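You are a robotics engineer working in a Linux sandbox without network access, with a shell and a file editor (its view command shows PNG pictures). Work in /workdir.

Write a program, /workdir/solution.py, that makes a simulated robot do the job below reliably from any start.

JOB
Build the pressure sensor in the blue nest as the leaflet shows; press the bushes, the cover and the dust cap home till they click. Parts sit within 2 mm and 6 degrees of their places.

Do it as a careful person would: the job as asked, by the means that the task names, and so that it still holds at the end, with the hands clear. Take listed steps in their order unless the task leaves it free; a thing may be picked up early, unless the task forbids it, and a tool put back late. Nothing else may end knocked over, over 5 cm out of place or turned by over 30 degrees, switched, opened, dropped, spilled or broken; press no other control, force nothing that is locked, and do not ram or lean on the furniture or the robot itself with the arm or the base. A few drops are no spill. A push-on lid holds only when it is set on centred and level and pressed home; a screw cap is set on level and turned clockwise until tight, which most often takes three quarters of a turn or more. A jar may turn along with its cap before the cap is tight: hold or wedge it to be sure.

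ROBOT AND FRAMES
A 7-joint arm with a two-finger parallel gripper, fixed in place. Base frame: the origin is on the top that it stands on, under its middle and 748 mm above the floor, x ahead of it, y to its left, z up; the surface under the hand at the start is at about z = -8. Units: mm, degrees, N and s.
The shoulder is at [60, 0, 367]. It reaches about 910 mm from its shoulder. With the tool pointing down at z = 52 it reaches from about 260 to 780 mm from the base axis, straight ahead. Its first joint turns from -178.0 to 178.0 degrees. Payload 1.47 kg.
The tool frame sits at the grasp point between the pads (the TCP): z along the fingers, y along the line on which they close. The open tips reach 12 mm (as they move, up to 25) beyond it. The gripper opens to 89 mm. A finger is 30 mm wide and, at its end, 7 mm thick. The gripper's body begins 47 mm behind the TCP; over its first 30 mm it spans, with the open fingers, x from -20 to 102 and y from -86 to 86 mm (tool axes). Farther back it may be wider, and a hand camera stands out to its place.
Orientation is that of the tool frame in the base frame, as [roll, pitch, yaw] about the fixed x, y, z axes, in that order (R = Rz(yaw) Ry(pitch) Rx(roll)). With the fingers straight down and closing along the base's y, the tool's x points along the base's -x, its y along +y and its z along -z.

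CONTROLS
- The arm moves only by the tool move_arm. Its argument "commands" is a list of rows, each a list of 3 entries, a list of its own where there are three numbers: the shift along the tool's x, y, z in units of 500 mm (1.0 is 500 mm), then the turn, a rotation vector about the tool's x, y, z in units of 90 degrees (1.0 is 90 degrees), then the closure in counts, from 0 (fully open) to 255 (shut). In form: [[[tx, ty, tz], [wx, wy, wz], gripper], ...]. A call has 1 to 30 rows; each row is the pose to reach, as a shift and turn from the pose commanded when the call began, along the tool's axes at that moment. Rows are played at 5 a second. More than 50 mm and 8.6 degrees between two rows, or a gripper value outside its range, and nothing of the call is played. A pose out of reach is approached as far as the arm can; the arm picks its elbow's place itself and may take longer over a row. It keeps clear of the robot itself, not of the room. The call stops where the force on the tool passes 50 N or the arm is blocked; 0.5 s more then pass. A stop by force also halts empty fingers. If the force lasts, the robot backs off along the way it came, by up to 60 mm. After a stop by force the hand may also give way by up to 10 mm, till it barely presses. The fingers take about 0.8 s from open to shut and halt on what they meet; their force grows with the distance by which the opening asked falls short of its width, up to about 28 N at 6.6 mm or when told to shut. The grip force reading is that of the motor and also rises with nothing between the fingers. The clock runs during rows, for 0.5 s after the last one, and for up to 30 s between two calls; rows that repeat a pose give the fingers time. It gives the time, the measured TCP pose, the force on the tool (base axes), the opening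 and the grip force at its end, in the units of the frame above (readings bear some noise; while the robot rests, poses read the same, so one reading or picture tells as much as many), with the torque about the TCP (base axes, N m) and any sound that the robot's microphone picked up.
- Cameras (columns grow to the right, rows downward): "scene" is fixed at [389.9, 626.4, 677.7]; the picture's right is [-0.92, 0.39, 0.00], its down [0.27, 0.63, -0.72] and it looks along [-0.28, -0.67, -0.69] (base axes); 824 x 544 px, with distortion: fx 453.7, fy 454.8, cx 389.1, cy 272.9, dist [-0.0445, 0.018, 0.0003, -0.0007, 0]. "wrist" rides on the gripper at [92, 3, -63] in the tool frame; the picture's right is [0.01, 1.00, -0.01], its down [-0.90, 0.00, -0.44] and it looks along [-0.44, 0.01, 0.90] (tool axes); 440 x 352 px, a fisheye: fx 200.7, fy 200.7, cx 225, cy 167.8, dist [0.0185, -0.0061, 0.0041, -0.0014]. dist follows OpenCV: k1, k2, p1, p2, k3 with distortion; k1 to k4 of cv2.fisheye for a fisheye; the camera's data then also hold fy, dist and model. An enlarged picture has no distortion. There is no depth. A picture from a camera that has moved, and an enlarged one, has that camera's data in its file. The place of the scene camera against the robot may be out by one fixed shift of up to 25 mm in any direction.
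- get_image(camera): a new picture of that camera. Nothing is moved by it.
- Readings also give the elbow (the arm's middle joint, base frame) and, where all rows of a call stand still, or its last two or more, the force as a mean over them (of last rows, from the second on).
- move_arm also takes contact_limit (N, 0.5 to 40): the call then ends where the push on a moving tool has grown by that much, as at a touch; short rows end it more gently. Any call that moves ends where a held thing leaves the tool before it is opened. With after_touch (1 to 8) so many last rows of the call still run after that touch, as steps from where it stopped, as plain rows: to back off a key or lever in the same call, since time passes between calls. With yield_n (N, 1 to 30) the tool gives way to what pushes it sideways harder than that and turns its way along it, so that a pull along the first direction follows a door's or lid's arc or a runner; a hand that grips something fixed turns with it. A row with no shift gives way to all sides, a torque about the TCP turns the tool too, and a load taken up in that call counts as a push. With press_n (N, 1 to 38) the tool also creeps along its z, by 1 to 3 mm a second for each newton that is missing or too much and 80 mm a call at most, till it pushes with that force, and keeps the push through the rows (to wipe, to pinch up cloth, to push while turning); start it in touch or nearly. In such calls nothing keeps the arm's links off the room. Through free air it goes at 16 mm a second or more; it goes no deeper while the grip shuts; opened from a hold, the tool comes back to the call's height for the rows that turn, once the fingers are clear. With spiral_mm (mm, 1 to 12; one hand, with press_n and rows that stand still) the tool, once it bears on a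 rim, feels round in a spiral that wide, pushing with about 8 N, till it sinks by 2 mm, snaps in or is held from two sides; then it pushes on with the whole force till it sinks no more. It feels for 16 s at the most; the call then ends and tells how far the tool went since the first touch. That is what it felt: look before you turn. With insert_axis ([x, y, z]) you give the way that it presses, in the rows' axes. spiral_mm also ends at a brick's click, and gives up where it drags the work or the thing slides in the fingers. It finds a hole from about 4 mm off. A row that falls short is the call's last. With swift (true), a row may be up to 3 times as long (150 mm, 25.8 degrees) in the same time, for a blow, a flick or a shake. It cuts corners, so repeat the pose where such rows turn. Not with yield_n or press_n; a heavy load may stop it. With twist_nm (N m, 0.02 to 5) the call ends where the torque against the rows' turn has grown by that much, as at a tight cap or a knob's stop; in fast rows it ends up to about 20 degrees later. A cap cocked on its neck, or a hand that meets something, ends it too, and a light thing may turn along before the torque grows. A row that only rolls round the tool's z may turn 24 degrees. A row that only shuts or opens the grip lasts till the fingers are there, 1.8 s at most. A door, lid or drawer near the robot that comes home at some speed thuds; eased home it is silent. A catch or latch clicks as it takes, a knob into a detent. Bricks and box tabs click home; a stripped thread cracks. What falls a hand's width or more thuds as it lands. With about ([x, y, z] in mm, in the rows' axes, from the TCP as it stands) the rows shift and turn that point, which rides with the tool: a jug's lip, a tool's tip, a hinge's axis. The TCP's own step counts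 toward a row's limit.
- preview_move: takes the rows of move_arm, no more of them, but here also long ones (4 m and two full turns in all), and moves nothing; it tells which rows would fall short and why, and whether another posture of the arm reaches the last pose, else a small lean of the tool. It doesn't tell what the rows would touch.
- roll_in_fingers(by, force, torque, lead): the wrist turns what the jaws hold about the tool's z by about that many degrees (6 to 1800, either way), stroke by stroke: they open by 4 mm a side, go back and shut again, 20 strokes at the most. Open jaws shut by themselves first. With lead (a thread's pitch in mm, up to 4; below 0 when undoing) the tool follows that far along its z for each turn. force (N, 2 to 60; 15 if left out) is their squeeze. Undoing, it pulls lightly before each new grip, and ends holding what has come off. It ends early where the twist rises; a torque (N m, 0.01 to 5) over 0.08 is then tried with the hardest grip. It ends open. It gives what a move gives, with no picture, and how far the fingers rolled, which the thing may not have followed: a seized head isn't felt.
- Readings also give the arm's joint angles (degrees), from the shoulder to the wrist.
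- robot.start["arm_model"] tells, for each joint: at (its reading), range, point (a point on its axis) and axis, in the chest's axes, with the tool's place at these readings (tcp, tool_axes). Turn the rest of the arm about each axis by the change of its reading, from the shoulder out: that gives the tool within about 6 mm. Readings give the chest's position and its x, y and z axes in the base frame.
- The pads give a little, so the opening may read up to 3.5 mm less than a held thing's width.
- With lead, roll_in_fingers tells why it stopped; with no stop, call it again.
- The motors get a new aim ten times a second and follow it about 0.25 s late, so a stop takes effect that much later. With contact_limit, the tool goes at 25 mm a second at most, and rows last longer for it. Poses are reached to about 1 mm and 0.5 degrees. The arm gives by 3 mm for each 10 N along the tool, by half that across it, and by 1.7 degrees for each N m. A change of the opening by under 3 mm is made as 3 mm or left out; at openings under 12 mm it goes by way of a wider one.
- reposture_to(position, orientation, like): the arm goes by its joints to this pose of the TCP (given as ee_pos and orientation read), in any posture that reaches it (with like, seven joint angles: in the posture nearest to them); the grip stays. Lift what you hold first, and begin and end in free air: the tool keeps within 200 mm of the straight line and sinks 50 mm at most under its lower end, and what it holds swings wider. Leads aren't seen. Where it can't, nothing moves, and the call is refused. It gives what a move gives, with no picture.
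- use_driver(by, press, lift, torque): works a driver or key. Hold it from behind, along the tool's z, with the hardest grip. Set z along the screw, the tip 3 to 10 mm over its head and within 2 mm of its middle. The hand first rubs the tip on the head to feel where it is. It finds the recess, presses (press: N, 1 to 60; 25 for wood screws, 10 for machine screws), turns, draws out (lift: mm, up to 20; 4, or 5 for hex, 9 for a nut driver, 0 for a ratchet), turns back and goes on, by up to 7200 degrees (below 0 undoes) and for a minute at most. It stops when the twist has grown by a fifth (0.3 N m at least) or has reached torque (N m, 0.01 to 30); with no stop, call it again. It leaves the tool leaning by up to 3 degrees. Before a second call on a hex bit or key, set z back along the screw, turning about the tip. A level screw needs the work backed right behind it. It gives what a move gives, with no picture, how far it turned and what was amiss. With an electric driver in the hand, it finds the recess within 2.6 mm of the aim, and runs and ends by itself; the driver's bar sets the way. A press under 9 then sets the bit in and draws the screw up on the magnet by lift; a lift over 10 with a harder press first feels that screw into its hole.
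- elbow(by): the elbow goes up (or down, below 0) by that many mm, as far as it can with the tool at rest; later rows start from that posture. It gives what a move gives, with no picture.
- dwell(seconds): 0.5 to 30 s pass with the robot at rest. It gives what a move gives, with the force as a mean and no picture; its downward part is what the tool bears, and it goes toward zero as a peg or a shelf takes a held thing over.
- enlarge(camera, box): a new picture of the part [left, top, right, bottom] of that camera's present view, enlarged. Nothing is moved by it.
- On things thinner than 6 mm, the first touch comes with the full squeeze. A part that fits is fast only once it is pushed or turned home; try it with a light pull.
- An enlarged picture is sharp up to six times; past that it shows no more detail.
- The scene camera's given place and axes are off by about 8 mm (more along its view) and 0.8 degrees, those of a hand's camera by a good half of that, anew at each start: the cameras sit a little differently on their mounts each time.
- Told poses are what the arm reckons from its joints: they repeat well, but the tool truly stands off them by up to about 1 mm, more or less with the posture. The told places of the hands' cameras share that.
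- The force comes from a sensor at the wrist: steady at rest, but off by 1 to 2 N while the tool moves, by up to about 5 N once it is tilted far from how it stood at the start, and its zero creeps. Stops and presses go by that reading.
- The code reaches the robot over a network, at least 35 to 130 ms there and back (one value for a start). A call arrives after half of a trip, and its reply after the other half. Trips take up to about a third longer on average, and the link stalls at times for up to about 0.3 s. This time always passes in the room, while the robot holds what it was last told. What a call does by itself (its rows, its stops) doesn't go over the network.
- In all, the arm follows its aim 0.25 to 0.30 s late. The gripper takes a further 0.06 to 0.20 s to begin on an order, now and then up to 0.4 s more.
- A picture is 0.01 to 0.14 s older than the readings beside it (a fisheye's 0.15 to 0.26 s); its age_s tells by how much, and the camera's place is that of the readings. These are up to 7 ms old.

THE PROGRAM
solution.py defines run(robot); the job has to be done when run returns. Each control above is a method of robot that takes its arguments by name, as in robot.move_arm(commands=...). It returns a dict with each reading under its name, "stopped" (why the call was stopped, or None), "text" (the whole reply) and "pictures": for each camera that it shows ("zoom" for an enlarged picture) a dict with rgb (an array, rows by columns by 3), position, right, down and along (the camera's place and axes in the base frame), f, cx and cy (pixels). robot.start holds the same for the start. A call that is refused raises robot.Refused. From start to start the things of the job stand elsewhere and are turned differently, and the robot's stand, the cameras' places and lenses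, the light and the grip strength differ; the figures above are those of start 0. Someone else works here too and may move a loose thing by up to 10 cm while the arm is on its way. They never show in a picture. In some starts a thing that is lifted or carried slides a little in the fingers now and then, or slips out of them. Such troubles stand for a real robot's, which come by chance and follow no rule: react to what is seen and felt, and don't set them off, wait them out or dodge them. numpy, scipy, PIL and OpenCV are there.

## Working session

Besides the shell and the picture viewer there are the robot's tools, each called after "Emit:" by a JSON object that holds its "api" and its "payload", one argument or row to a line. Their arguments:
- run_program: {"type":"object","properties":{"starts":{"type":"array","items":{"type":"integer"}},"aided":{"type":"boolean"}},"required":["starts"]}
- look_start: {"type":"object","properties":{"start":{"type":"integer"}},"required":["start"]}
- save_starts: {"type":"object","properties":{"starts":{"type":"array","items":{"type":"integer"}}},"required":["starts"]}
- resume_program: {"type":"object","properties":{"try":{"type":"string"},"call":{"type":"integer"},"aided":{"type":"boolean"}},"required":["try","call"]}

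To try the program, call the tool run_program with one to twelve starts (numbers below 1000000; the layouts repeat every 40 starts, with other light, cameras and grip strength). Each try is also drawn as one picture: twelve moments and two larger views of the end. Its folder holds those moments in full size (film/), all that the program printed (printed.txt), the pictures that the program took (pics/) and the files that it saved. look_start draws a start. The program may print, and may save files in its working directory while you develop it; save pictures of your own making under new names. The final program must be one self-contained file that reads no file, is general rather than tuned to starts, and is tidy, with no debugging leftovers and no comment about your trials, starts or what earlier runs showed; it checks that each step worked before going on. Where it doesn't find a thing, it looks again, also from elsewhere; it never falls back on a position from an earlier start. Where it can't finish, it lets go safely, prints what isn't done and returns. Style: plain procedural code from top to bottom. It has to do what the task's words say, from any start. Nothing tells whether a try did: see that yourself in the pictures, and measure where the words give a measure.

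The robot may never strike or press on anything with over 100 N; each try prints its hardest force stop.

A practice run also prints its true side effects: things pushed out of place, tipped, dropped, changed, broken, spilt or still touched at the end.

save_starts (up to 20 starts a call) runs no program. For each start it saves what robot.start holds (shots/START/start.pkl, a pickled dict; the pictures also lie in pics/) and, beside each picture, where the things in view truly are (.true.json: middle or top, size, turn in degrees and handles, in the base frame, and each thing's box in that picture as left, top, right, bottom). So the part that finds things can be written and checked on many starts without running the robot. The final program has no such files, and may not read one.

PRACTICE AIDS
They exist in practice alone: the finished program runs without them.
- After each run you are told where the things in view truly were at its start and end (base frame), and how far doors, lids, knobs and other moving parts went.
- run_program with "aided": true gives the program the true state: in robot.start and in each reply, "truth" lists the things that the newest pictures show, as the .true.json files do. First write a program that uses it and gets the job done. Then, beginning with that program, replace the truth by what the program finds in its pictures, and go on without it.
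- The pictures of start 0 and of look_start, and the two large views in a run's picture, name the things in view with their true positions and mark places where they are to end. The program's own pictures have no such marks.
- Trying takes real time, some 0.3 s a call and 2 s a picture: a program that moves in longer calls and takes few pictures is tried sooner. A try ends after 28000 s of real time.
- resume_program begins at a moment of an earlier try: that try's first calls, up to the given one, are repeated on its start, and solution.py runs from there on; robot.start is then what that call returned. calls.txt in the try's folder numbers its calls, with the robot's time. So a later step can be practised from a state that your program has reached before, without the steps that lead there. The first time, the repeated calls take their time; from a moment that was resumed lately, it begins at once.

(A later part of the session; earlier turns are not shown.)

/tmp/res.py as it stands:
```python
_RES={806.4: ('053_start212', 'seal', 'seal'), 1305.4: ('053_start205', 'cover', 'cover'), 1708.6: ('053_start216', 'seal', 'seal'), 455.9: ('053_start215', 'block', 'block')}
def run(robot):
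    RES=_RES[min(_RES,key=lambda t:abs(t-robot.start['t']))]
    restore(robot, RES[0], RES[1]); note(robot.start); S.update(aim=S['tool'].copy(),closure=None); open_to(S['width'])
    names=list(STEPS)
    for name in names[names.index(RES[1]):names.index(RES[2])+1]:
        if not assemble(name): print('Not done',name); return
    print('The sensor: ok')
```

```bash
cd /workdir && cat src/p1_geometry.py; cat mk.sh fin.sh rm.sh
```

```text
"""Builds the PS-60 pressure sensor in the blue nest.

Lengths are in mm and angles in degrees; a pose is a 4 x 4 matrix, in the base
frame unless said otherwise.  The drawings of the parts are nominal; their
common scale is measured on the nest.
"""
import functools
import itertools

import cv2
import numpy as np
from numpy.linalg import inv, norm
from scipy.optimize import least_squares
from scipy.spatial import ConvexHull
from scipy.spatial.transform import Rotation

SHOULDER = np.array([60.0, 0.0, 0.0])
UP = np.array([0.0, 0.0, 1.0])
WIDE = 88.8
LIFT = 52
# How far the arm gives, upward and away from its shoulder, for each newton that it pushes down.
GIVE_UP, GIVE_OUT = 0.35, 0.19

# The leaflet's steps: each part, what it sits on, its seat there, and three heights over that seat: where the
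# part begins to enter, how low the fingers can take it, and how low it has to be before they may let go.
STEPS = {
    "housing": ("nest", (0, 12, 0), 7, -1, 3),
    "bush 1": ("housing", (40, 0, 1), 13, 5.5, 8.5),
    "bush 2": ("housing", (-40, 0, 1), 13, 5.5, 8.5),
    "block": ("housing", (0, -19, 13), 7, 2.7, 4.7),
    "board": ("housing", (0, 6, 20), 5, -1, 2.8),
    "ring": ("board", (0, 0, 1.6), 13, 2.2, 10),
    "gasket": ("housing", (0, 0, 16), 9, 9.6, 11),
    "cover": ("housing", (0, 0, 20), 5, -1, 3),
    "seal": ("cover", (0, 0, 22.6), 23.4, 18, 22.4),
    "cap": ("cover", (0, 0, 33), 13, -1, 9),
}
ROUND = tuple(range(0, 360, 15))
# The ways to grip each part: the spot, how far the fingertips go past it, the width there, the hand's headings.
GRIPS = {
    "housing": [((0, -5, 22), 5, 42, (90, -90)), ((0, 0, 22), 5, 56, (0, 180)), ((0, -50, 10), 7, 32, (90, -90))]
               + [((43 * s, 0, 8), 6, 25.6, (0, 180)) for s in (1, -1)],
    "bush": [((0, 0, 15), 4.5, 16, ROUND), ((0, 0, 3), 4.5, 11.9, ROUND)],
    "block": [((0, 0, z), 3.5, *across) for z in (14, 3) for across in ((10, (0, 180)), (24, (90, -90)))],
    "board": [((0, 0, 11), 4.5, 12, ROUND)] + [((0, 13 * s, 1), 3.5, 35, (90, -90)) for s in (1, -1)]
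             + [((13 * s, 0, 1), 3.5, 36, (0, 180)) for s in (1, -1)] + [((0, 0, 12), 2, 12, ROUND)],
    "ring": [((0, 0, 5.5), 3, 19, ROUND)],
    "gasket": [((0, 30.2 * s, 3), 3, 3.6, (0, 180)) for s in (1, -1)]
              + [((23.2 * s, y, 3), 3, 3.6, (90, -90)) for y in (7, -7, 21, -21) for s in (1, -1)]
              + [((x, 30.2 * s, 3), 3, 3.6, (0, 180)) for x in (14, -14) for s in (1, -1)],
    "cover": [((0, 0, 13), 7, 50, (90, -90)), ((0, 0, 34), 9, 15, ROUND), ((0, 0, 13), 7, 64, (0, 180))],
    "seal": [((0, 0, 2), 3, 24, ROUND)],
    "cap": [((0, 0, z), 6, 20.4, ROUND) for z in (11, 4)],
}
# The pushes that take each part home: the height over its seat at which the fingertips end, their opening,
# their headings, and the greatest force.
PUSHES = {
    "housing": [(20, 0, (90, -90), 8)],
    "bush": [(17, 0, ROUND, 45)],
    "block": [(18.4, 0, ROUND, 12)],
    "board": [(14.6, 0, ROUND, 5)],
    "ring": [(8, 14, ROUND, 19)],
    "gasket": [(8, 39, (90, -90), 42), (4, 45.3, (90, -90), 42)],
    "cover": [(46, 0, ROUND, 45)],
    "seal": [(23.4, 0, ROUND, 42), (4, 16.8, ROUND, 42)],
    "cap": [(16, 0, ROUND, 45)],
}
CLICKING = ("bush", "cover", "cap")
RUBBER = ("ring", "seal")
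# The least turn about its upright after which a part looks the same; 0 for round ones.
PERIODS = {"housing": 360, "bush": 0, "block": 180, "board": 360, "ring": 0, "gasket": 180, "cover": 180,
           "seal": 0, "cap": 0}
# The leans at which a part may come to rest after a tumble.
LEANS = {"housing": (90, 180), "bush": (81, 180), "block": (90, 180), "board": (134, 180), "ring": (90,),
         "gasket": (), "cover": (90, 133), "seal": (), "cap": (90, 180)}
# The lean from which each part still settles back on its base.
SLACKS = {"housing": 25, "bush": 10, "block": 14, "board": 40, "ring": 45, "gasket": 40, "cover": 25, "seal": 40,
          "cap": 24}
# The hues of the coloured parts; the others are dark grey.
HUES = {"cap": 3, "block": 28, "bush": 41, "ring": 47, "board": 125, "seal": 133, "gasket": 218}
# Where the kitting tray holds the soft parts.
STANDS = {"ring": (2, -42, 15), "seal": (52, -42, 15), "gasket": (80, 30, 15)}

# How freely a fit may shift and turn a part that need not rest on a level.
FREE = (2, 2, 3, 4, 4, 4)

# What is known of the robot and the bench during a run.
S = {}


# ---------------------------------------------------------------- poses

def frame(shift=(0, 0, 0), turn=(0, 0, 0)):
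    pose = np.eye(4)
    pose[:3, :3] = cv2.Rodrigues(np.radians(np.array(turn, float)))[0]
    pose[:3, 3] = shift
    return pose


def spin(angle):
    return frame(turn=(0, 0, angle))


def raised(pose, by):
    return frame(UP * by) @ pose


def backed(tool, by):
    return tool @ frame(-UP * by)


def tool_frame(point, heading, tilt=0.0):
    """Fingers down, camera toward the heading; a tilt swings the fingers that way."""
    return frame(point, (0, 0, heading)) @ frame(turn=(180, 0, 0)) @ frame(turn=(0, tilt, 0))


def moved(pose, points):
    return np.asarray(points, float) @ pose[:3, :3].T + pose[:3, 3]


def turn_of(pose):
    return Rotation.from_matrix(pose[:3, :3]).as_rotvec(degrees=True)


def bearing(vector):
    return np.degrees(np.arctan2(vector[1], vector[0]))


def lean(pose):
    return float(np.degrees(np.arccos(np.clip(pose[2, 2], -1, 1))))


def wrapped(angle, period=360):
    return (angle + period / 2) % period - period / 2


def polar(radius, angle, height):
    return SHOULDER + moved(spin(angle), (radius, 0, height))


def radius_of(point):
    return norm((point - SHOULDER)[:2])


# ---------------------------------------------------------------- shapes

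def rectangle(x0, x1, y0, y1, z, inset=0.0):
    x0, x1 = min(x0, x1) + inset, max(x0, x1) - inset
    y0, y1 = min(y0, y1) + inset, max(y0, y1) - inset
    return np.array([[x0, y0, z], [x1, y0, z], [x1, y1, z], [x0, y1, z]], float)


def circle(x, y, radius, z):
    a = np.arange(32) * np.pi / 16
    return np.column_stack([x + 1.003 * radius * np.cos(a), y + 1.003 * radius * np.sin(a), z + 0 * a])


def box(x0, x1, y0, y1, z0, z1, chamfer=0.0):
    """A box with its top edges chamfered."""
    levels = {(z0, 0.0), (z1 - chamfer, 0.0), (z1, chamfer)}
    return np.vstack([rectangle(x0, x1, y0, y1, z, inset) for z, inset in sorted(levels)])


def brick(x0, x1, y0, y1, z0, z1, chamfer):
    """A box with all its edges chamfered."""
    corners = box(x0, x1, y0, y1, z0, z1)
    inward = np.sign(corners.mean(0) - corners) * chamfer
    return np.vstack([corners + inward * (1 - axis) for axis in np.eye(3)])


def faces_of(solid):
    """The six flat faces of a brick, as loops."""
    faces = [solid[solid[:, axis] == end(solid[:, axis])] for axis in range(3) for end in (min, max)]
    return [np.unique(face, axis=0)[[0, 1, 3, 2]] for face in faces]


def lathe(x, y, *profile):
    return np.vstack([circle(x, y, radius, z) for radius, z in profile])


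def fence(inner, outer, z0, z1, chamfer):
    """The four walls round a rectangle."""
    return ([brick(s * inner[0], s * outer[0], -outer[1], outer[1], z0, z1, chamfer) for s in (1, -1)]
            + [brick(1 - outer[0], outer[0] - 1, s * inner[1], s * outer[1], z0, z1, chamfer) for s in (1, -1)])


def shape(solids, loops=(), fillers=(), creases=(), scale=1.0):
    """Convex solids, whose outlines show, loops of further edges, fillers that only hide, and loops that may show."""
    bodies = [body * scale for body in list(solids) + list(fillers)]
    corners = np.vstack(bodies)
    return {"solids": bodies[:len(solids)],
            "fillers": bodies[len(solids):],
            "loops": [loop * scale for loop in loops],
            "creases": [loop * scale for loop in creases],
            "planes": [np.unique(ConvexHull(body).equations.round(4), axis=0) for body in bodies],
            "balls": [(body.mean(0), norm(body - body.mean(0), axis=1).max()) for body in bodies],
            "layer": "smooth",
            "corners": corners,
            "middle": (corners.min(0) + corners.max(0)) / 2,
            "size": np.ptp(corners, axis=0).max()}


def joined(things):
    """One shape for several, which are pairs of shape and pose."""
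    bodies = [[moved(pose, body) for form, pose in things for body in form[key]]
              for key in ("solids", "loops", "fillers", "creases")]
    return {**shape(*bodies), "layer": things[0][0]["layer"]}


def draw_shapes(scale):
    sides = (1, -1)
    guides = [(-22, 22, 44.5, 54.4), (-13, 13, -56.4, -46.5)]
    guides += [(s * 25.5, s * 35.4, 29, 43) for s in sides] + [(s * 16.5, s * 26.4, -44, -26) for s in sides]
    bolts = [(67 * s, 51 * t) for s in sides for t in sides]
    row = (-1.5, -0.5, 0.5, 1.5)
    block = brick(-12, 12, -5, 5, 0, 17, 0.8)
    contacts = [(6 * i - 0.85, 6 * i + 0.85, -3.55, 3.55) for i in row]
    arc = np.radians(np.arange(-90, 91, 18))
    drawings = {
        "nest": ([box(-80, 80, -64, 64, -11, 0, 1.5)] + [box(*g, 0, 7, 1.9) for g in guides]
                 + [lathe(x, y, (7.3, 0), (7.3, 2)) for x, y in bolts],
                 [rectangle(*g, 7, 1.9) for g in guides],
                 [lathe(x, y, (6.5, 0), (6.5, 7.5)) for x, y in bolts]),
        "tray": ([box(-125, 125, -70, 70, 0, 8, 1)] + [box(49, 111, y - 3, y + 3, 8, 15, 1) for y in (8, 52)]
                 + [lathe(x, -42, (3, 8), (3, 18)) for x in (-98, -48)],
                 [], [lathe(x, -42, (r, 8), (r, 15)) for x, r in ((2, 8.7), (52, 11))]),
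        "housing": ([brick(-25, 25, -32, 32, 0, 16, 0.3), brick(-16, 16, -58, -30, 0, 16, 0.5)]
                    + fence((18.7, 25.7), (21, 28), 15.5, 25, 0.5)
                    + [lathe(s * 40, 0, (13, 0), (13, 13)) for s in sides]
                    + [lathe(s * 12, 18, (1.5, 20), (1.5, 24.4), (0.9, 25)) for s in sides],
                    [circle(s * 40, 0, 6.2, 13.2) for s in sides]
                    + [rectangle(-12.35, 12.35, -24.35, -13.65, 20), rectangle(-25, 25, -32, 32, 15.9, 0.1)]
                    + [circle(s * 40, 0, 12, 14) for s in sides],
                    [box(-20, 20, -27, 27, 16, 20), box(-34, 34, -11, 11, 0, 13)]),
        "bush": ([lathe(0, 0, (4.95, 0), (5.95, 1), (5.95, 14)), lathe(0, 0, (8, 13), (8, 17))],
                 [circle(0, 0, 4.15, 17), circle(0, 0, 8, 17), circle(0, 0, 4.15, 0)], []),
        "block": ([block], [rectangle(*contact, 18.4) for contact in contacts],
                  [box(*contact, 17, 18.4) for contact in contacts],
                  faces_of(block) + [rectangle(*contact, 17) for contact in contacts]),
        "board": ([brick(-17.5, 17.5, -18, 18, 0, 1.6, 0.3), box(-15, -9, -15, -10, 1.6, 2.8),
                   box(10, 14, -14, -11.6, 1.6, 2.6)],
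                  [circle(s * 12, 12, 2, 1.6) for s in sides] + [circle(0, 0, 6, 13.6), circle(0, 0, 5, 14.6)]
                  + [rectangle(4 * i - 1.25, 4 * i + 1.25, -17.4, -13, 1.6) for i in row],
                  [lathe(0, 0, (6, 1.6), (6, 13.6), (5, 14.6))]),
        "ring": ([lathe(0, 0, (9.5, 0), (9.5, 8))], [circle(0, 0, r, z) for r in (6.33, 9.5) for z in (0, 8)], []),
        "gasket": (fence((21.35, 28.35), (25, 32), 0, 4, 0.5), [], [],
                   [rectangle(-25, 25, -32, 32, 3.8, inset) for inset in (0.2, 3.45)]),
        "cover": ([brick(-25, 25, -32, 32, 0, 18.6, 0.7), lathe(0, 0, (11.95, 18.6), (11.95, 21.8), (11.15, 22.6)),
                   lathe(0, 0, (7.47, 22.6), (7.47, 44.8), (6.3, 46))],
                  [circle(0, 0, 6.3, 46)], []),
        "seal": ([lathe(0, 0, *zip(10 + 2 * np.cos(arc), 2 + 2 * np.sin(arc)))], [], []),
        "cap": ([lathe(0, 0, (10.17, 0), (10.17, 15), (9.17, 16))], [circle(0, 0, 9.17, 16), circle(0, 0, 7.8, 0)], []),
    }
    shapes = {name: shape(*drawing, scale=scale) for name, drawing in drawings.items()}
    for kind in HUES:
        shapes[kind]["layer"] = "tint"
    easel = np.array([[x, y, z] for x in (-210, 210) for y, z in ((-97, 0), (35, 267), (97, 0))], float)
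    shapes["leaflet"] = shape([easel, box(-900, 900, 130, 200, 0, 900)])
    shapes["robot"] = shape([box(-138, 137, -130, 217, 66, 98), lathe(60, 0, (63, 98), (63, 420)),
                             lathe(-100, 170, (35, 98), (35, 900)), lathe(0, 0, (131, -10), (131, 66))])
    return shapes


def fingertip(width):
    """How far the fingertips reach beyond the TCP at this opening."""
    return np.sqrt(55 ** 2 - (width / 2 - 8.94) ** 2) - 30.04


def hand_boxes(width):
    """Pads, fingers, their ribs and links, the gripper's body and the camera, in the tool frame."""
    z, y = fingertip(width), width / 2
    finger = [(15, y, y + 2, z - 38, z - 1), (16, y + 2, y + 7, z - 40, z),
              (8, y + 7, y + 14, z - 45, z - 11), (19, y, y + 28, z - 50, z - 33), (19, y, y + 48, -60, z - 48)]
    boxes = [(-x, x, s * y0, s * y1, z0, z1) for x, y0, y1, z0, z1 in finger for s in (1, -1)]
    return boxes + [(-24, 24, -65, 65, -77, -47), (-42, 42, -65, 65, -230, -77), (65, 108, -25, 25, -100, -47)]


def hand_shape(width):
    boxes = [box(*limits) for limits in hand_boxes(width)[:-1]]
    return shape(boxes[:6], fillers=boxes[6:])


@functools.lru_cache(64)
def hand_points(width):
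    """Points all over the hand's surface, closest together on the fingers."""
    points = []
    for number, limits in enumerate(hand_boxes(width)):
        step = 2.5 if number < 4 else 5 if number < 6 else 12
        ticks = [np.linspace(a, b, 2 + int(abs(b - a) / step)) for a, b in zip(limits[::2], limits[1::2])]
        grid = np.stack(np.meshgrid(*ticks, indexing="ij"), -1)
        skin = np.ones(grid.shape[:3], bool)
        skin[1:-1, 1:-1, 1:-1] = False
        points.append(grid[skin])
    return np.vstack(points)


def clearance(points, things, enough=30.0):
    """The least distance of the points from things, which are pairs of shape and pose."""
    least = enough
    for form, pose in things:
        local = moved(inv(pose), points)
        low, high = form["corners"].min(0) - least, form["corners"].max(0) + least
        local = local[((local > low) & (local < high)).all(1)]
        if len(local):
            least = min([least] + [(local @ p[:, :3].T + p[:, 3]).max(1).min() for p in form["planes"]])
    return least


def hidden(points, eye, things):
    """Which of the points the things hide from the eye."""
    gone = np.zeros(len(points), bool)
    for form, pose in things:
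        local = moved(inv(pose), points)
        ray = moved(inv(pose), eye) - local
        unit = ray / norm(ray, axis=1)[:, None]
        for planes, (middle, radius) in zip(form["planes"], form["balls"]):
            near = np.flatnonzero(~gone & (norm(np.cross(middle - local, unit), axis=1) < radius))
            height = local[near] @ planes[:, :3].T + planes[:, 3] + 0.12
            slope = ray[near] @ planes[:, :3].T
            cut = -height / np.where(abs(slope) < 1e-9, 1e-9, slope)
            inward = slope < -1e-9
            gone[near] = np.where(inward, cut, 0).max(1, initial=0) < np.where(inward, 1, cut).min(1, initial=1)
    return gone


cd /workdir; cat src/p*.py $1 dev/harness.py > solution.py; python3 -m py_compile solution.py
cd /workdir; cat src/p*.py | grep -v '# DEV$' > solution.py; python3 -m py_compile solution.py
# rm.sh RUN:call:from:to ...   (several resumes in one build, told apart by the clock)
cd /workdir; python3 - "$@" > /tmp/res.py <<'P'
import sys,re
T={}
for a in sys.argv[1:]:
    r,c,f,t=a.split(':'); m=re.search(r'^%s (\S+) '%c,open('runs/%s/trace.txt'%r).read(),re.M); T[float(m.group(1))]=(r,f.replace('_',' '),t.replace('_',' '))
print('_RES=%r'%T)
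print(open('dev/res.py').read().replace('def run(robot):\n',"def run(robot):\n    RES=_RES[min(_RES,key=lambda t:abs(t-robot.start['t']))]\n"))
P
sh mk.sh /tmp/res.py
```

```bash
cd /workdir && cat src/p4_survey.py; sed -n 225,262p runs/067_start367/trace.txt | cut -c1-260
```

```text
# ---------------------------------------------------------------- the bench

def blueness(colours):
    return (colours[..., 2] - colours[..., 0]) / (colours[..., 2] + colours[..., 0] + 20.0)


def nest_in(picture, middle, half):
    """Where a nest of nominal size would stand to look as it does in the picture, or None."""
    step = half / 200
    colours, places, inside = top_view(picture, middle, half, step)
    blue = blueness(colours)
    mask = (blue > np.median(blue[inside & (colours.min(2) > 90)]) + 0.17) & inside
    eye = eye_of(picture)[:3, 3]
    best = (0.45, None)
    for contour in cv2.findContours(mask.astype(np.uint8), cv2.RETR_EXTERNAL, cv2.CHAIN_APPROX_NONE)[0]:
        (u, v), sides, angle = cv2.minAreaRect(contour)
        ratios = np.sort(sides) * step / (128, 160)
        if (abs(ratios - 1.03) < 0.22).all():
            centre = eye + (places[int(v), int(u)] - eye) / ratios.mean()
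            for yaw in np.array([0, 180]) + angle + 90 * (sides[0] < sides[1]):
                view = picture if half < 200 else snap(centre, 120)
                pose = refine(view, S["shapes"]["nest"], frame(centre, (0, 0, yaw)), (9, 9, 20, 0.5, 0.5, 4),
                              reaches=(16, 12, 8, 6, 4, 3, 2))
                best = max(best, (likeness(view, S["shapes"]["nest"], pose), pose), key=lambda entry: entry[0])
    return best[1]


def find_nest():
    """Looks down on the bench from one side after another till the nest shows."""
    for radius, side in itertools.product((330, 480), (10, 55, -40, 95, -85)):
        pose = tool_frame(polar(radius, side, 340), side)
        if travel(pose):
            play([pose])
            picture = snap()
            nest = nest_in(picture, polar(radius + 50, side, 8), 450)
            if nest is not None:
                eye = eye_of(picture)[:3, 3]
                nest[:3, 3] = eye + (nest[:3, 3] - eye) * (eye[2] - 8) / (eye[2] - nest[2, 3])
                S["at"]["nest"] = frame(nest[:3, 3], (0, 0, bearing(nest[:3, 0])))
                return True
    return False


def find_leaflet():
    """Finds the leaflet's easel behind the nest by its three dark blue pictures, to keep clear of it."""
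    nest = S["at"]["nest"]
    S["at"]["leaflet"] = nest @ frame((0, 330, -12))
    poses = np.array([nest @ frame((x, y, -12), (0, 0, yaw))
                      for x in range(-240, 241, 8) for y in range(250, 491, 8) for yaw in range(-21, 22, 3)])
    face = frame((0, -97, 0), (63.7, 0, 0))
    plates = np.array([(-147, 231, 0), (49, 52, 0), (150, 52, 0)])[:, None]
    for x, tilt in ((0, 60), (-120, 50), (120, 50)):
        point = moved(nest, (x, 270, 130))
        if stand_over(point, 400, wrapped(bearing(nest[:3, 1]) - bearing(point - SHOULDER)), tilt):
            picture = snap()
            blue = blueness(picture["rgb"].astype(np.float32))
            blue = cv2.GaussianBlur(np.clip(blue - np.median(blue), 0.1, 0.3), (0, 0), 1.5)
            contrast = 0
            for sign, size in ((1, (33, 20, 0)), (-1, (50, 40, 0))):
                probes = moved(face, plates + circle(0, 0, 1, 0)[::2] * size).reshape(-1, 3)
                pixels = pixels_of(picture, probes @ poses[:, :3, :3].swapaxes(1, 2) + poses[:, None, :3, 3])
                contrast += sign * sampled(blue, pixels).reshape(-1, 3, 16).mean(2)
            score = contrast.mean(1) + contrast.min(1)
            if score.max() > 0.09:
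                S["at"]["leaflet"] = poses[score.argmax()]
                return True
    return False


def fit_mount(pictures):
    """Finds the camera's mount, the nest's pose and the parts' scale from views of the nest."""
    nest, form, marks = S["at"]["nest"], S["shapes"]["nest"], rectangle(-60, 60, -60, 60, 0)
    sights = [(picture, nest_in(picture, nest[:3, 3], 160)) for picture in pictures]
    sights = [(picture, seen) for picture, seen in sights if seen is not None]
    if len(sights) < 4:
        return False

    def nest_pose(x):
        return nest @ frame(x[6:9], (0, 0, x[9]))

    def misses(x):
        return np.ravel([moved(p["told"] @ frame(x[:3], x[3:6]), moved(inv(p["told"]) @ seen, marks) * (1 + x[10]))
                         - moved(nest_pose(x), marks * (1 + x[10])) for p, seen in sights])

    def as_told(told, change):
        x = rough + change
        return told @ inv(frame(x[:3], x[3:6])) @ inv(told) @ nest_pose(x) @ np.diag([1 + x[10]] * 3 + [1])

    rough = least_squares(misses, np.zeros(11), loss="soft_l1").x
    views = [(p, form, functools.partial(as_told, p["told"]), [p["hand"]]) for p, _ in sights]
    fine = rough + adjust(views, [3] * 3 + [1] * 3 + [3] * 3 + [1, 0.02], (6, 4, 3, 2, 2))
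    S.update(mount=frame(fine[:3], fine[3:6]), scale=1 + fine[10], shapes=draw_shapes(1 + fine[10]))
    S["at"]["nest"] = nest_pose(fine)
    print("CAL", (fine - rough).round(2), fine.round(3), [round(likeness(p, S["shapes"]["nest"], S["at"]["nest"]), 2) for p, _ in sights])  # DEV
    return all(likeness(p, S["shapes"]["nest"], S["at"]["nest"]) > 0.4 for p, _ in sights)


def calibrate():
    """Looks at the nest from several sides, then ties the heights seen to the fingertips by a touch on it."""
    middle = S["at"]["nest"][:3, 3]
    S.update(mount=np.eye(4), shapes=draw_shapes(1.0))
    views = ((230, 0, 35), (340, 0, 0), (230, -90, 0), (230, 90, 0), (190, 0, 0))
    if not fit_mount([snap(middle, 125) for view in views if stand_over(middle, *view)]):
        return False
    middle = S["at"]["nest"][:3, 3]
    S["table"] = middle[2] - 12 * S["scale"]
    touch = tool_frame(middle + UP * fingertip(0), bearing(middle - SHOULDER))
    open_to(0)
    if not travel(raised(touch, 25)) or not glide(raised(touch, 5)) or glide(raised(touch, -6), 1, contact_limit=2.5):
        return False
    play([S["aim"]] * 6, press_n=4)
    error = S["tool"][2, 3] - touch[2, 3]
    print("TOUCH", round(error, 2))  # DEV
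    glide(raised(touch, 40))
    S["mount"] = inv(S["camera"]) @ frame(-UP * error) @ S["camera"] @ S["mount"]
    S["at"]["nest"] = raised(S["at"]["nest"], error)
    S["table"] += error
    return True


def begin(robot):
    S.clear()
    S.update(robot=robot, arm=robot.start["arm_model"], lens=robot.start["pictures"]["wrist"], mount=np.eye(4),
             shapes=draw_shapes(1.0), at={"robot": np.eye(4)}, table=0.0, held=None, closure=None, done=[], tried=[],
             seated=False)
    note(robot.start)
    S["aim"] = S["tool"].copy()
    S["camera"] = inv(S["tool"]) @ camera_of(S["lens"])
    open_to(WIDE)


####   press 1.01 [-0.2 -0.3] [0.0, -0.2, 13.2] False 0.0
177 300.4 mov [395.6, 265.4, 55.4] [-180.0, -0.4, 57.9] F[0.2, -0.5, 15.0] w0.0 g21.9 j[38, 26, 0, 137, 0, 16, -20]   
####   press 1.01 [-0.1 -0.5] [0.2, -0.5, 15.0] False 0.0
178 301.5 mov [395.9, 265.2, 55.3] [-180.0, -0.5, 57.9] F[-0.2, -0.2, 17.0] w0.0 g22.2 j[38, 26, 0, 137, 0, 16, -20]   
####   press 0.91 [-0.1 -0.2] [-0.2, -0.2, 17.0] False 0.0
179 302.7 mov [395.8, 265.2, 55.3] [179.9, -0.6, 57.9] F[0.1, -0.4, 18.9] w0.0 g22.2 j[38, 26, 0, 137, 0, 16, -20]   
####   press 0.91 [-0.2 -0.3] [0.1, -0.4, 18.9] False 0.0
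180 303.9 mov [395.9, 265.2, 55.2] [179.9, -0.6, 57.9] F[-0.6, -0.9, 20.9] w0.0 g21.7 j[38, 26, 0, 137, 0, 16, -20]   
####   press 0.81 [-0.1 -0.2] [-0.6, -0.9, 20.9] False 0.0
181 305.0 mov [396.0, 264.9, 54.4] [179.9, -0.5, 57.9] F[-0.9, -1.1, 21.4] w0.0 g22.1 j[38, 26, 0, 137, 0, 16, -20]   snap
####    ! 181 [396.0, 264.9, 54.4] None snap
####   press 0.01 [-0.3  0.1] [-0.9, -1.1, 21.4] True 0.0
182 307.0 mov [395.5, 264.7, 55.5] [-180.0, -0.4, 57.9] F[0.3, 0.4, 0.0] w0.0 g21.7 j[38, 26, 0, 137, 0, 16, -20]   
####   ease 1.11 [-0.7 -0.2] [0.3, 0.4, 0.0] 0.0
183 308.5 mov [396.1, 264.8, 67.4] [-180.0, -0.4, 57.9] F[0.5, 0.2, 0.0] w0.0 g21.3 j[38, 24, 0, 137, 0, 18, -20]   
184 309.5 mov [395.5, 264.7, 79.7] [179.9, 0.2, 57.9] F[0.7, -0.1, 0.2] w0.0 g21.9 j[39, 22, 0, 137, 0, 21, -19]   
185 310.8 rep [373.2, 254.2, 132.4] [180.0, 14.8, 38.2] F[0.4, -0.4, -0.4] w0.0 g21.6 j[39, 17, 0, 129, 0, 49, 1]   
186 311.6 mov [373.3, 254.4, 132.1] [-180.0, 14.9, 38.3] F[0.4, -0.6, -0.1] w0.0 g21.7 j[38, 17, 0, 129, 0, 49, 1]   
####   see [48] 0.97 lean 0.0 err [-0.8 -0.  -0.2] tilt 0
####   seat 49 [-0.6  -0.55  0.08] -0.17 0.72
#### bush 1 misfit [0.2 0.2 0.2] t 311.6
#### == STEP bush 2 call 188
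189 316.6 rep [583.9, 375.4, 118.9] [-179.7, 15.1, 35.3] F[0.4, -0.8, -0.2] w0.0 g21.9 j[35, 66, 0, 46, 0, 83, 0]   
190 317.4 mov [583.9, 375.6, 119.4] [-179.7, 15.1, 35.3] F[0.6, -0.6, -0.1] w0.0 g21.3 j[35, 66, 0, 46, 0, 83, 0]   
####   see [50] 0.93 lean 0.0 err [-0.6 -0.2  0.7] tilt 0
#### bush 2 misfit [313.9 -12.8   0. ] t 317.4
192 321.7 mov [584.0, 376.0, 118.9] [-180.0, 15.2, 35.2] F[0.6, -0.3, -0.3] w26.8 g0.1 j[36, 67, 0, 46, 0, 83, 0]   
193 323.1 rep [606.2, 384.5, 88.0] [179.9, 0.2, 30.3] F[0.2, 0.0, 0.4] w26.8 g0.0 j[36, 57, -1, 71, 1, 52, 4]   
194 323.9 mov [606.3, 384.7, 88.3] [179.9, 0.1, 29.8] F[0.3, 0.4, 0.5] w26.8 g0.1 j[36, 57, -1, 71, 1, 52, 5]   
####   see [51] 0.93 lean 0.0 err [-1.   0.1  0.7] tilt 0
196 326.0 mov [606.3, 384.7, 88.2] [179.9, 0.1, 29.8] F[0.3, 0.2, 0.4] w26.8 g0.1 j[36, 57, -1, 71, 1, 52, 5]   
197 329.1 mov [605.7, 385.3, 40.8] [179.9, 0.1, 29.8] F[0.4, 0.1, 0.4] w26.8 g0.1 j[36, 62, -1, 69, 1, 49, 5] {'contact_limit': 4}  
198 330.9 mov [605.9, 385.3, 35.7] [179.9, 0.1, 29.8] F[0.4, 0.3, 0.3] w26.8 g0.1 j[36, 63, -1, 68, 1, 48, 5] {'contact_limit': 3}  
####   at grip [0.4, 0.3, 0.3] 0.06 slant 0
####   overlap 0.82
199 332.2 mov [606.0, 385.3, 35.8] [179.9, 0.1, 29.8] F[0.3, 0.3, 0.5] w16.0 g28.2 j[36, 63, -1, 68, 1, 48, 5]   
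200 333.0 mov [606.0, 385.3, 35.8] [179.9, 0.1, 29.8] F[0.2, 0.6, 0.1] w16.0 g28.0 j[36, 63, -1, 68, 1, 48, 5]   
####   grip 16.2 16.0 [ 0.1 -0.1 -0.2]
```

```bash
cd /workdir && sed -n 345,400p runs/067_start391/trace.txt | cut -c1-260; cat dev/harness.py; cat dev/res.py
```

```text
####   see [61] 0.89 lean 0.1 err [-0.6 -0.7 -0.3] tilt 0
####    rec 62 block [(0, 0.18, -142), (94, 0.27, -51), (175, 0.3, -86), (15, 0.18, -151), (37, 0.2, -127), (60, 0.18, -107)]
####    rec 62 bush [(0, 0.92, 201), (81, 0.37, 8), (179, 0.63, 95)]
####    rec 62 ring [(0, 0.38, 1), (92, 0.27, -18), (17, 0.43, 36), (32, 0.41, 14), (63, 0.4, 22)]
####   see [62] 0.92 lean 0.1 err [-0.4 -0.2  0.2] tilt 0
261 505.6 rep [300.4, 362.4, 107.7] [179.9, 15.0, 56.3] F[-0.8, 0.0, 0.1] w23.8 g0.1 j[53, 25, 3, 122, -2, 48, 2]   
262 506.4 mov [300.6, 362.5, 108.7] [-180.0, 14.9, 56.3] F[-0.6, 0.2, 0.3] w23.8 g0.0 j[53, 25, 3, 121, -2, 48, 2]   
####   see [63] 0.89 lean 0.0 err [-0.6 -0.1  0.4] tilt 0
#### bush 2 misfit [115.7 -13.6   0. ] t 506.4
264 510.8 mov [300.6, 362.5, 108.6] [-180.0, 14.9, 56.3] F[-0.6, 0.2, 0.3] w27.7 g0.0 j[53, 25, 3, 121, -2, 48, 2]   
265 512.1 rep [307.5, 372.9, 79.8] [179.9, 0.3, 60.2] F[-0.2, -0.4, -0.2] w27.7 g0.0 j[55, 24, 2, 133, -2, 23, -2]   
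266 512.9 mov [307.5, 372.7, 79.7] [179.9, 0.3, 60.2] F[-0.3, -0.4, -0.2] w27.7 g0.0 j[55, 24, 2, 133, -2, 23, -2]   
####   see [64] 0.85 lean 0.0 err [-0.8 -0.6  0.4] tilt 0
268 515.3 mov [307.5, 372.8, 79.7] [179.9, 0.3, 60.2] F[-0.3, -0.2, -0.3] w27.7 g0.1 j[55, 24, 2, 133, -2, 23, -2]   
269 518.5 mov [307.4, 372.6, 32.5] [179.8, 0.0, 60.2] F[-0.5, -0.3, -0.3] w27.7 g0.1 j[55, 32, 1, 132, -3, 16, -2] {'contact_limit': 4}  
270 520.3 mov [307.6, 372.7, 27.8] [179.8, 0.0, 60.2] F[-0.2, -0.4, -0.2] w27.7 g0.0 j[55, 33, 1, 131, -3, 16, -2] {'contact_limit': 3}  
####   at grip [-0.2, -0.4, -0.2] 0.27 slant 0
####   overlap 0.99
271 521.7 mov [307.6, 372.7, 27.8] [179.8, 0.0, 60.2] F[-0.1, -0.2, -0.1] w17.2 g27.6 j[55, 33, 1, 131, -3, 16, -2]   
272 522.5 mov [307.6, 372.7, 27.8] [179.8, 0.0, 60.2] F[-0.1, -0.3, 0.1] w17.2 g28.0 j[55, 33, 1, 131, -3, 16, -2]   
####   grip 17.2 17.2 [ 0.5  0.2 -0.3]
273 523.9 mov [306.9, 372.1, 39.0] [179.8, 0.0, 60.2] F[-0.6, -0.6, -0.6] w17.2 g27.5 j[55, 31, 1, 132, -3, 17, -2]   
274 525.5 mov [306.8, 372.4, 79.9] [179.8, -0.1, 60.2] F[-0.3, -0.1, -0.1] w17.2 g27.5 j[54, 24, 2, 133, -2, 22, -2]   
275 527.3 rep [274.3, 262.3, 83.5] [179.7, 0.1, 5.6] F[-0.5, -0.4, -0.7] w17.2 g28.0 j[51, 11, 0, 155, -1, 14, 46]   
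####   held 65 [ 0.99  0.3  -0.25  0.3   0.5  -0.2 ] 0.84
277 529.6 mov [273.5, 262.8, 83.3] [179.4, 0.5, 5.6] F[-0.2, -0.3, -0.3] w17.2 g27.8 j[51, 11, 0, 155, 0, 15, 46]   
278 531.4 mov [273.5, 262.8, 58.7] [179.5, 0.4, 5.6] F[-0.4, -0.6, -0.2] w17.2 g27.7 j[51, 17, 0, 154, 0, 10, 46] {'contact_limit': 4}  
####   held 66 [-0.11  0.19 -0.08 -0.23 -0.03 -0.09] 0.78
####   seat 67 [-0.09  0.25 -0.17] 0.12 0.8
281 535.1 mov [273.3, 262.6, 57.6] [179.5, 0.4, 5.6] F[-0.5, -0.3, -0.5] w17.2 g28.1 j[51, 17, 0, 154, -1, 10, 46] {'contact_limit': 4}  
282 537.7 mov [273.5, 262.5, 47.1] [179.5, 0.4, 5.6] F[-0.1, -0.2, -0.7] w17.2 g27.8 j[51, 20, 0, 154, -1, 8, 46] {'contact_limit': 3}  
####   down (0, 0) [-0.25 -0.1  -5.82] [-0.2  0.1 -0.2] [-0.1, -0.2, -0.7]
283 539.5 mov [273.5, 262.5, 47.1] [179.5, 0.4, 5.6] F[-0.5, -0.3, -0.2] w24.1 g0.0 j[51, 20, 0, 154, -1, 8, 46]   
284 540.9 mov [273.3, 262.4, 57.3] [179.5, 0.4, 5.6] F[-0.1, 0.0, -0.2] w24.1 g0.0 j[51, 17, 0, 154, -1, 10, 46]   
285 542.3 mov [273.8, 262.7, 99.3] [179.5, 0.4, 5.6] F[-0.2, -0.5, -0.3] w24.1 g0.1 j[50, 7, 0, 155, 0, 18, 46]   
286 544.0 rep [266.2, 252.2, 122.1] [180.0, 14.8, 50.8] F[-0.7, 0.2, 0.2] w24.1 g0.1 j[45, 8, 6, 145, -1, 42, 1]   
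287 544.8 mov [266.4, 252.4, 122.1] [-180.0, 14.8, 50.7] F[-0.8, 0.0, 0.1] w24.1 g0.0 j[45, 8, 6, 145, -1, 42, 1]   
####   see [68] 0.96 lean 0.6 err [ 0.4 -0.5  0.7] tilt 0
####   seat 69 [-0.04  0.52  0.03] 0.06 0.77
#### bush 2 misfit [0.3 1.7 0.6] t 544.8
290 549.1 mov [266.3, 252.3, 122.0] [-180.0, 14.8, 50.7] F[-0.9, 0.1, 0.2] w0.0 g21.9 j[45, 8, 6, 145, -1, 42, 1]   
291 550.5 rep [274.4, 261.5, 68.8] [180.0, 0.0, 50.6] F[-0.5, -0.7, -0.2] w0.0 g21.4 j[50, 14, 1, 155, -1, 10, 1]   
292 552.3 mov [274.1, 261.8, 51.6] [180.0, -0.1, 50.7] F[-0.3, -0.4, 0.0] w0.0 g22.0 j[50, 18, 1, 154, -1, 7, 1] {'contact_limit': 4}  
293 553.9 mov [274.4, 262.2, 48.7] [180.0, -0.1, 50.7] F[0.0, -0.4, 0.6] w0.0 g22.0 j[50, 19, 0, 154, -1, 6, 1] {'contact_limit': 3} stopped in row 5: the force on the tool changed by as much as was asked; the commanded pose now lies on the ro 
294 555.1 mov [274.2, 261.9, 48.6] [180.0, -0.2, 50.7] F[0.4, -0.1, 2.5] w0.0 g22.3 j[50, 19, 0, 154, -1, 6, 1]   
####   press 1.2 [-0.4  0. ] [0.4, -0.1, 2.5] False 0.0
295 556.2 mov [274.1, 261.9, 48.6] [180.0, -0.2, 50.7] F[0.3, -0.3, 5.1] w0.0 g21.6 j[50, 19, 0, 154, -1, 6, 1]   
####   press 1.2 [-0.4 -0. ] [0.3, -0.3, 5.1] False 0.0
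296 557.4 mov [274.1, 262.0, 48.5] [180.0, -0.2, 50.7] F[-0.3, -0.9, 7.7] w0.0 g22.1 j[50, 19, 0, 154, -1, 6, 1]   
####   press 1.1 [-0.3 -0.1] [-0.3, -0.9, 7.7] False 0.0
297 558.6 mov [274.0, 262.1, 48.5] [180.0, -0.3, 50.7] F[-0.2, -0.7, 9.8] w0.0 g22.0 j[50, 19, 0, 154, -1, 6, 1]   
####   press 1.1 [-0.3 -0.2] [-0.2, -0.7, 9.8] False 0.0
298 559.8 mov [274.0, 262.3, 48.4] [180.0, -0.4, 50.7] F[-0.4, -0.9, 12.7] w0.0 g21.9 j[50, 19, 0, 154, -1, 6, 1]   
####   press 1.0 [-0.2 -0.4] [-0.4, -0.9, 12.7] False 0.0
299 561.0 mov [274.0, 262.4, 48.4] [180.0, -0.5, 50.7] F[0.0, -1.1, 14.6] w0.0 g22.0 j[50, 19, 0, 154, -2, 6, 1]   
####   press 1.0 [-0.1 -0.4] [0.0, -1.1, 14.6] False 0.0


# ======== development harness
import pickle as _pk, time as _tm, traceback as _tb
_LOG=[]; np.set_printoptions(suppress=True,linewidth=220)
_snap=snap
def snap(point=None,radius=0.0):
    import sys
    p=_snap(point,radius)
    q={k:v for k,v in p.items() if k not in('smooth','hand','tint')}
    q.update(tag=sys._getframe(1).f_code.co_name,point=point,radius=radius,tool=S['tool'],width=S['width'],truth=_W.truth,mount=S['mount'],at=dict(S['at']),table=S['table'],scale=S.get('scale'),held=S['held'],grasp=S.get('grasp'),call=_W.n)
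    p['id']=len(_LOG); _LOG.append(q); return p
class _W:
    truth=None; n=0
    def __init__(s,r): s.r=r; s.start=r.start; s.Refused=r.Refused
    def __getattr__(s,k):
        def f(**kw):
            try: o=getattr(s.r,k)(**kw)
            except s.r.Refused as e: print('   REFUSED',k,str(e)[:200],np.round(kw.get('position',0)),np.round(kw.get('like',0))); raise
            _W.n+=1
            if 'truth' in o: _W.truth=o['truth']
            if k in('move_arm','reposture_to'):
                _TR.append('%d %s %s %s %s F%s w%s g%s j%s %s %s %s'%(_W.n,o['t'],k[:3],o['ee_pos'],o['orientation'],o['ft_force'],o['gripper_width'],o['gripper_force'],[round(j) for j in o['joint angles']],{a:b for a,b in kw.items() if a not in('commands','position','like','orientation')} or '',(o['stopped'] or '')[:110],o.get('heard') or ''))
                if o.get('heard') or (o['stopped'] and 'as much as was asked' not in o['stopped']): print('   !',_W.n,o['ee_pos'],o['stopped'],o.get('heard'))
            return o
        return f
_TR=[]
_print=print
def print(*a):
    t=' '.join(map(str,a)); _TR.append('#### '+t)
    if t.startswith(('Not done','The ','Traceback')) and 'DROP' not in t: _print(t)
_run=run
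def run(robot):
    t=_tm.time(); c=_tm.process_time()
    try: _run(_W(robot))
    except Exception: print(_tb.format_exc())
    finally:
        _pk.dump(dict(pics=_LOG,S={k:v for k,v in S.items() if k not in('robot','shapes')}),open('log.pkl','wb'))
        open('trace.txt','w').write('\n'.join(_TR))
        _print('real %.0f cpu %.0f'%(_tm.time()-t,_tm.process_time()-c))
_NM={'open housing':'housing','flanged bush':'bush','contact block':'block','circuit board':'board','gel ring':'ring','cover gasket':'gasket','stem cover':'cover','stem seal':'seal','dust cap':'cap'}
def mark(p,name,pose): _LOG[p['id']]['fit']=(name,pose)
def report(name,pictures,shares):
    M=S['at'][name]; s=''
    for p in pictures: mark(p,name,M)
    ts=[t for t in _W.truth or [] if _NM.get(t['name'])==kind_of(name)]
    if ts:
        t=min(ts,key=lambda t:norm(t['centre']-M[:3,3])); s='err %s tilt %s'%((middle_of(name)-t['centre']).round(1),t.get('tilt'))
    print('  see',[p['id'] for p in pictures],np.round(shares,2),'lean %.1f'%lean(M),s)
_assemble=assemble
def assemble(name):
    _pk.dump({k:v for k,v in S.items() if k not in('robot','shapes')},open('ck_%s.pkl'%name.replace(' ',''),'wb')); print('== STEP',name,'call',_W.n)
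    return _assemble(name)
def restore(robot,run,name):
    S.update(_pk.load(open('/workdir/runs/%s/ck_%s.pkl'%(run,name.replace(' ','')),'rb'))); S.update(robot=robot,shapes=draw_shapes(S['scale']))
def run(robot):
    restore(robot, RES[0], RES[1]); note(robot.start); S.update(aim=S['tool'].copy(),closure=None); open_to(S['width'])
    names=list(STEPS)
    for name in names[names.index(RES[1]):names.index(RES[2])+1]:
        if not assemble(name): print('Not done',name); return
    print('The sensor: ok')
```

```bash
cd /workdir && grep -n "REFUSED\|STEP\|Not done\|not done" runs/067_start367/trace.txt | cut -c1-200 | head -50; grep -n "REFUSED\|STEP\|Not done\|not done" runs/067_start391/trace.txt | cut -c1-200 | head -50
```

```text
64:#### == STEP housing call 52
100:#### == STEP bush 1 call 81
246:#### == STEP bush 2 call 188
309:####    REFUSED reposture_to it found no way there; nothing moved [375. 279. 380.] [ 43. -35.  -1. 157. -29.  20.  35.]
310:####    REFUSED reposture_to it found no way there; nothing moved [375. 279. 380.] [ 43. -35.  -1. 157. -29.  20.  35.]
311:####    REFUSED reposture_to it found no way there; nothing moved [375. 279. 380.] [ 43. -35.  -1. 157. -29.  20.  35.]
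312:####    REFUSED reposture_to it found no way there; nothing moved [375. 279. 380.] [ 43. -35.  -1. 157. -29.  20.  35.]
313:#### Not done STEP bush 2 call 234
320:#### Not done: the bush 2 could not be fitted. Still to be fitted: bush 2, block, board, ring, gasket, cover, seal, cap.
66:#### == STEP housing call 52
102:#### == STEP bush 1 call 81
260:#### == STEP bush 2 call 195
323:####    REFUSED reposture_to it found no way there; nothing moved [275. 262.  90.] [ 85.  14. -28. 168.   2. -20.  21.]
326:####    REFUSED reposture_to it found no way there; nothing moved [275. 262.  90.] [ 85.  14. -28. 168.   2. -20.  21.]
329:####    REFUSED reposture_to it found no way there; nothing moved [275. 262.  90.] [ 85.  14. -28. 168.   2. -20.  21.]
332:####    REFUSED reposture_to it found no way there; nothing moved [275. 262.  90.] [ 85.  14. -28. 168.   2. -20.  21.]
423:#### == STEP block call 312
482:####    REFUSED reposture_to it found no way there; nothing moved [321. 246.  92.] [ 44.  12.  -5. 151. -92.  10. 124.]
485:####    REFUSED reposture_to it found no way there; nothing moved [321. 246.  92.] [ 44.  12.  -5. 151. -92.  10. 124.]
486:####    REFUSED reposture_to it found no way there; nothing moved [321. 246. 150.] [ 43.  -3.  -2. 159. -58.  14.  91.]
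487:####    REFUSED reposture_to it found no way there; nothing moved [321. 246. 230.] [ 48. -21.  -1. 160. -30.  29.  66.]
488:####    REFUSED reposture_to it found no way there; nothing moved [321. 246. 380.] [ 52. -35.  -1. 145. -17.  57.  53.]
489:####    REFUSED reposture_to it found no way there; nothing moved [395. 109.  82.] [ 20.  14.  -6. 151. -98.  10. 131.]
490:####    REFUSED reposture_to it found no way there; nothing moved [395. 109. 100.] [ 18.   9.  -5. 154. -88.  10. 121.]
491:####    REFUSED reposture_to it found no way there; nothing moved [321. 246. 150.] [ 43.  -3.  -2. 159. -58.  14.  91.]
492:####    REFUSED reposture_to it found no way there; nothing moved [321. 246. 230.] [ 48. -21.  -1. 160. -30.  29.  66.]
493:####    REFUSED reposture_to it found no way there; nothing moved [321. 246. 380.] [ 52. -35.  -1. 145. -17.  57.  53.]
494:####    REFUSED reposture_to it found no way there; nothing moved [395. 110.  82.] [ 38.  17. -18. 166.  -2. -22.  15.]
495:####    REFUSED reposture_to it found no way there; nothing moved [395. 110. 100.] [ 43.  12. -23. 167.  -1. -18.  13.]
496:####    REFUSED reposture_to it found no way there; nothing moved [321. 246. 150.] [ 43.  -3.  -2. 159. -58.  14.  91.]
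497:####    REFUSED reposture_to it found no way there; nothing moved [321. 246. 230.] [ 48. -21.  -1. 160. -30.  29.  66.]
498:####    REFUSED reposture_to it found no way there; nothing moved [321. 246. 380.] [ 52. -35.  -1. 145. -17.  57.  53.]
499:####    REFUSED reposture_to it found no way there; nothing moved [394. 108.  82.] [ 24.  13.  -4. 151. -65.  20. 134.]
500:####    REFUSED reposture_to it found no way there; nothing moved [394. 108. 100.] [ 24.   9.  -3. 153. -59.  22. 128.]
501:####    REFUSED reposture_to it found no way there; nothing moved [321. 246. 150.] [ 43.  -3.  -2. 159. -58.  14.  91.]
502:####    REFUSED reposture_to it found no way there; nothing moved [321. 246. 230.] [ 48. -21.  -1. 160. -30.  29.  66.]
503:####    REFUSED reposture_to it found no way there; nothing moved [321. 246. 380.] [ 52. -35.  -1. 145. -17.  57.  53.]
504:#### Not done STEP block call 358
511:#### Not done: the block could not be fitted. Still to be fitted: block, board, ring, gasket, cover, seal, cap.
```

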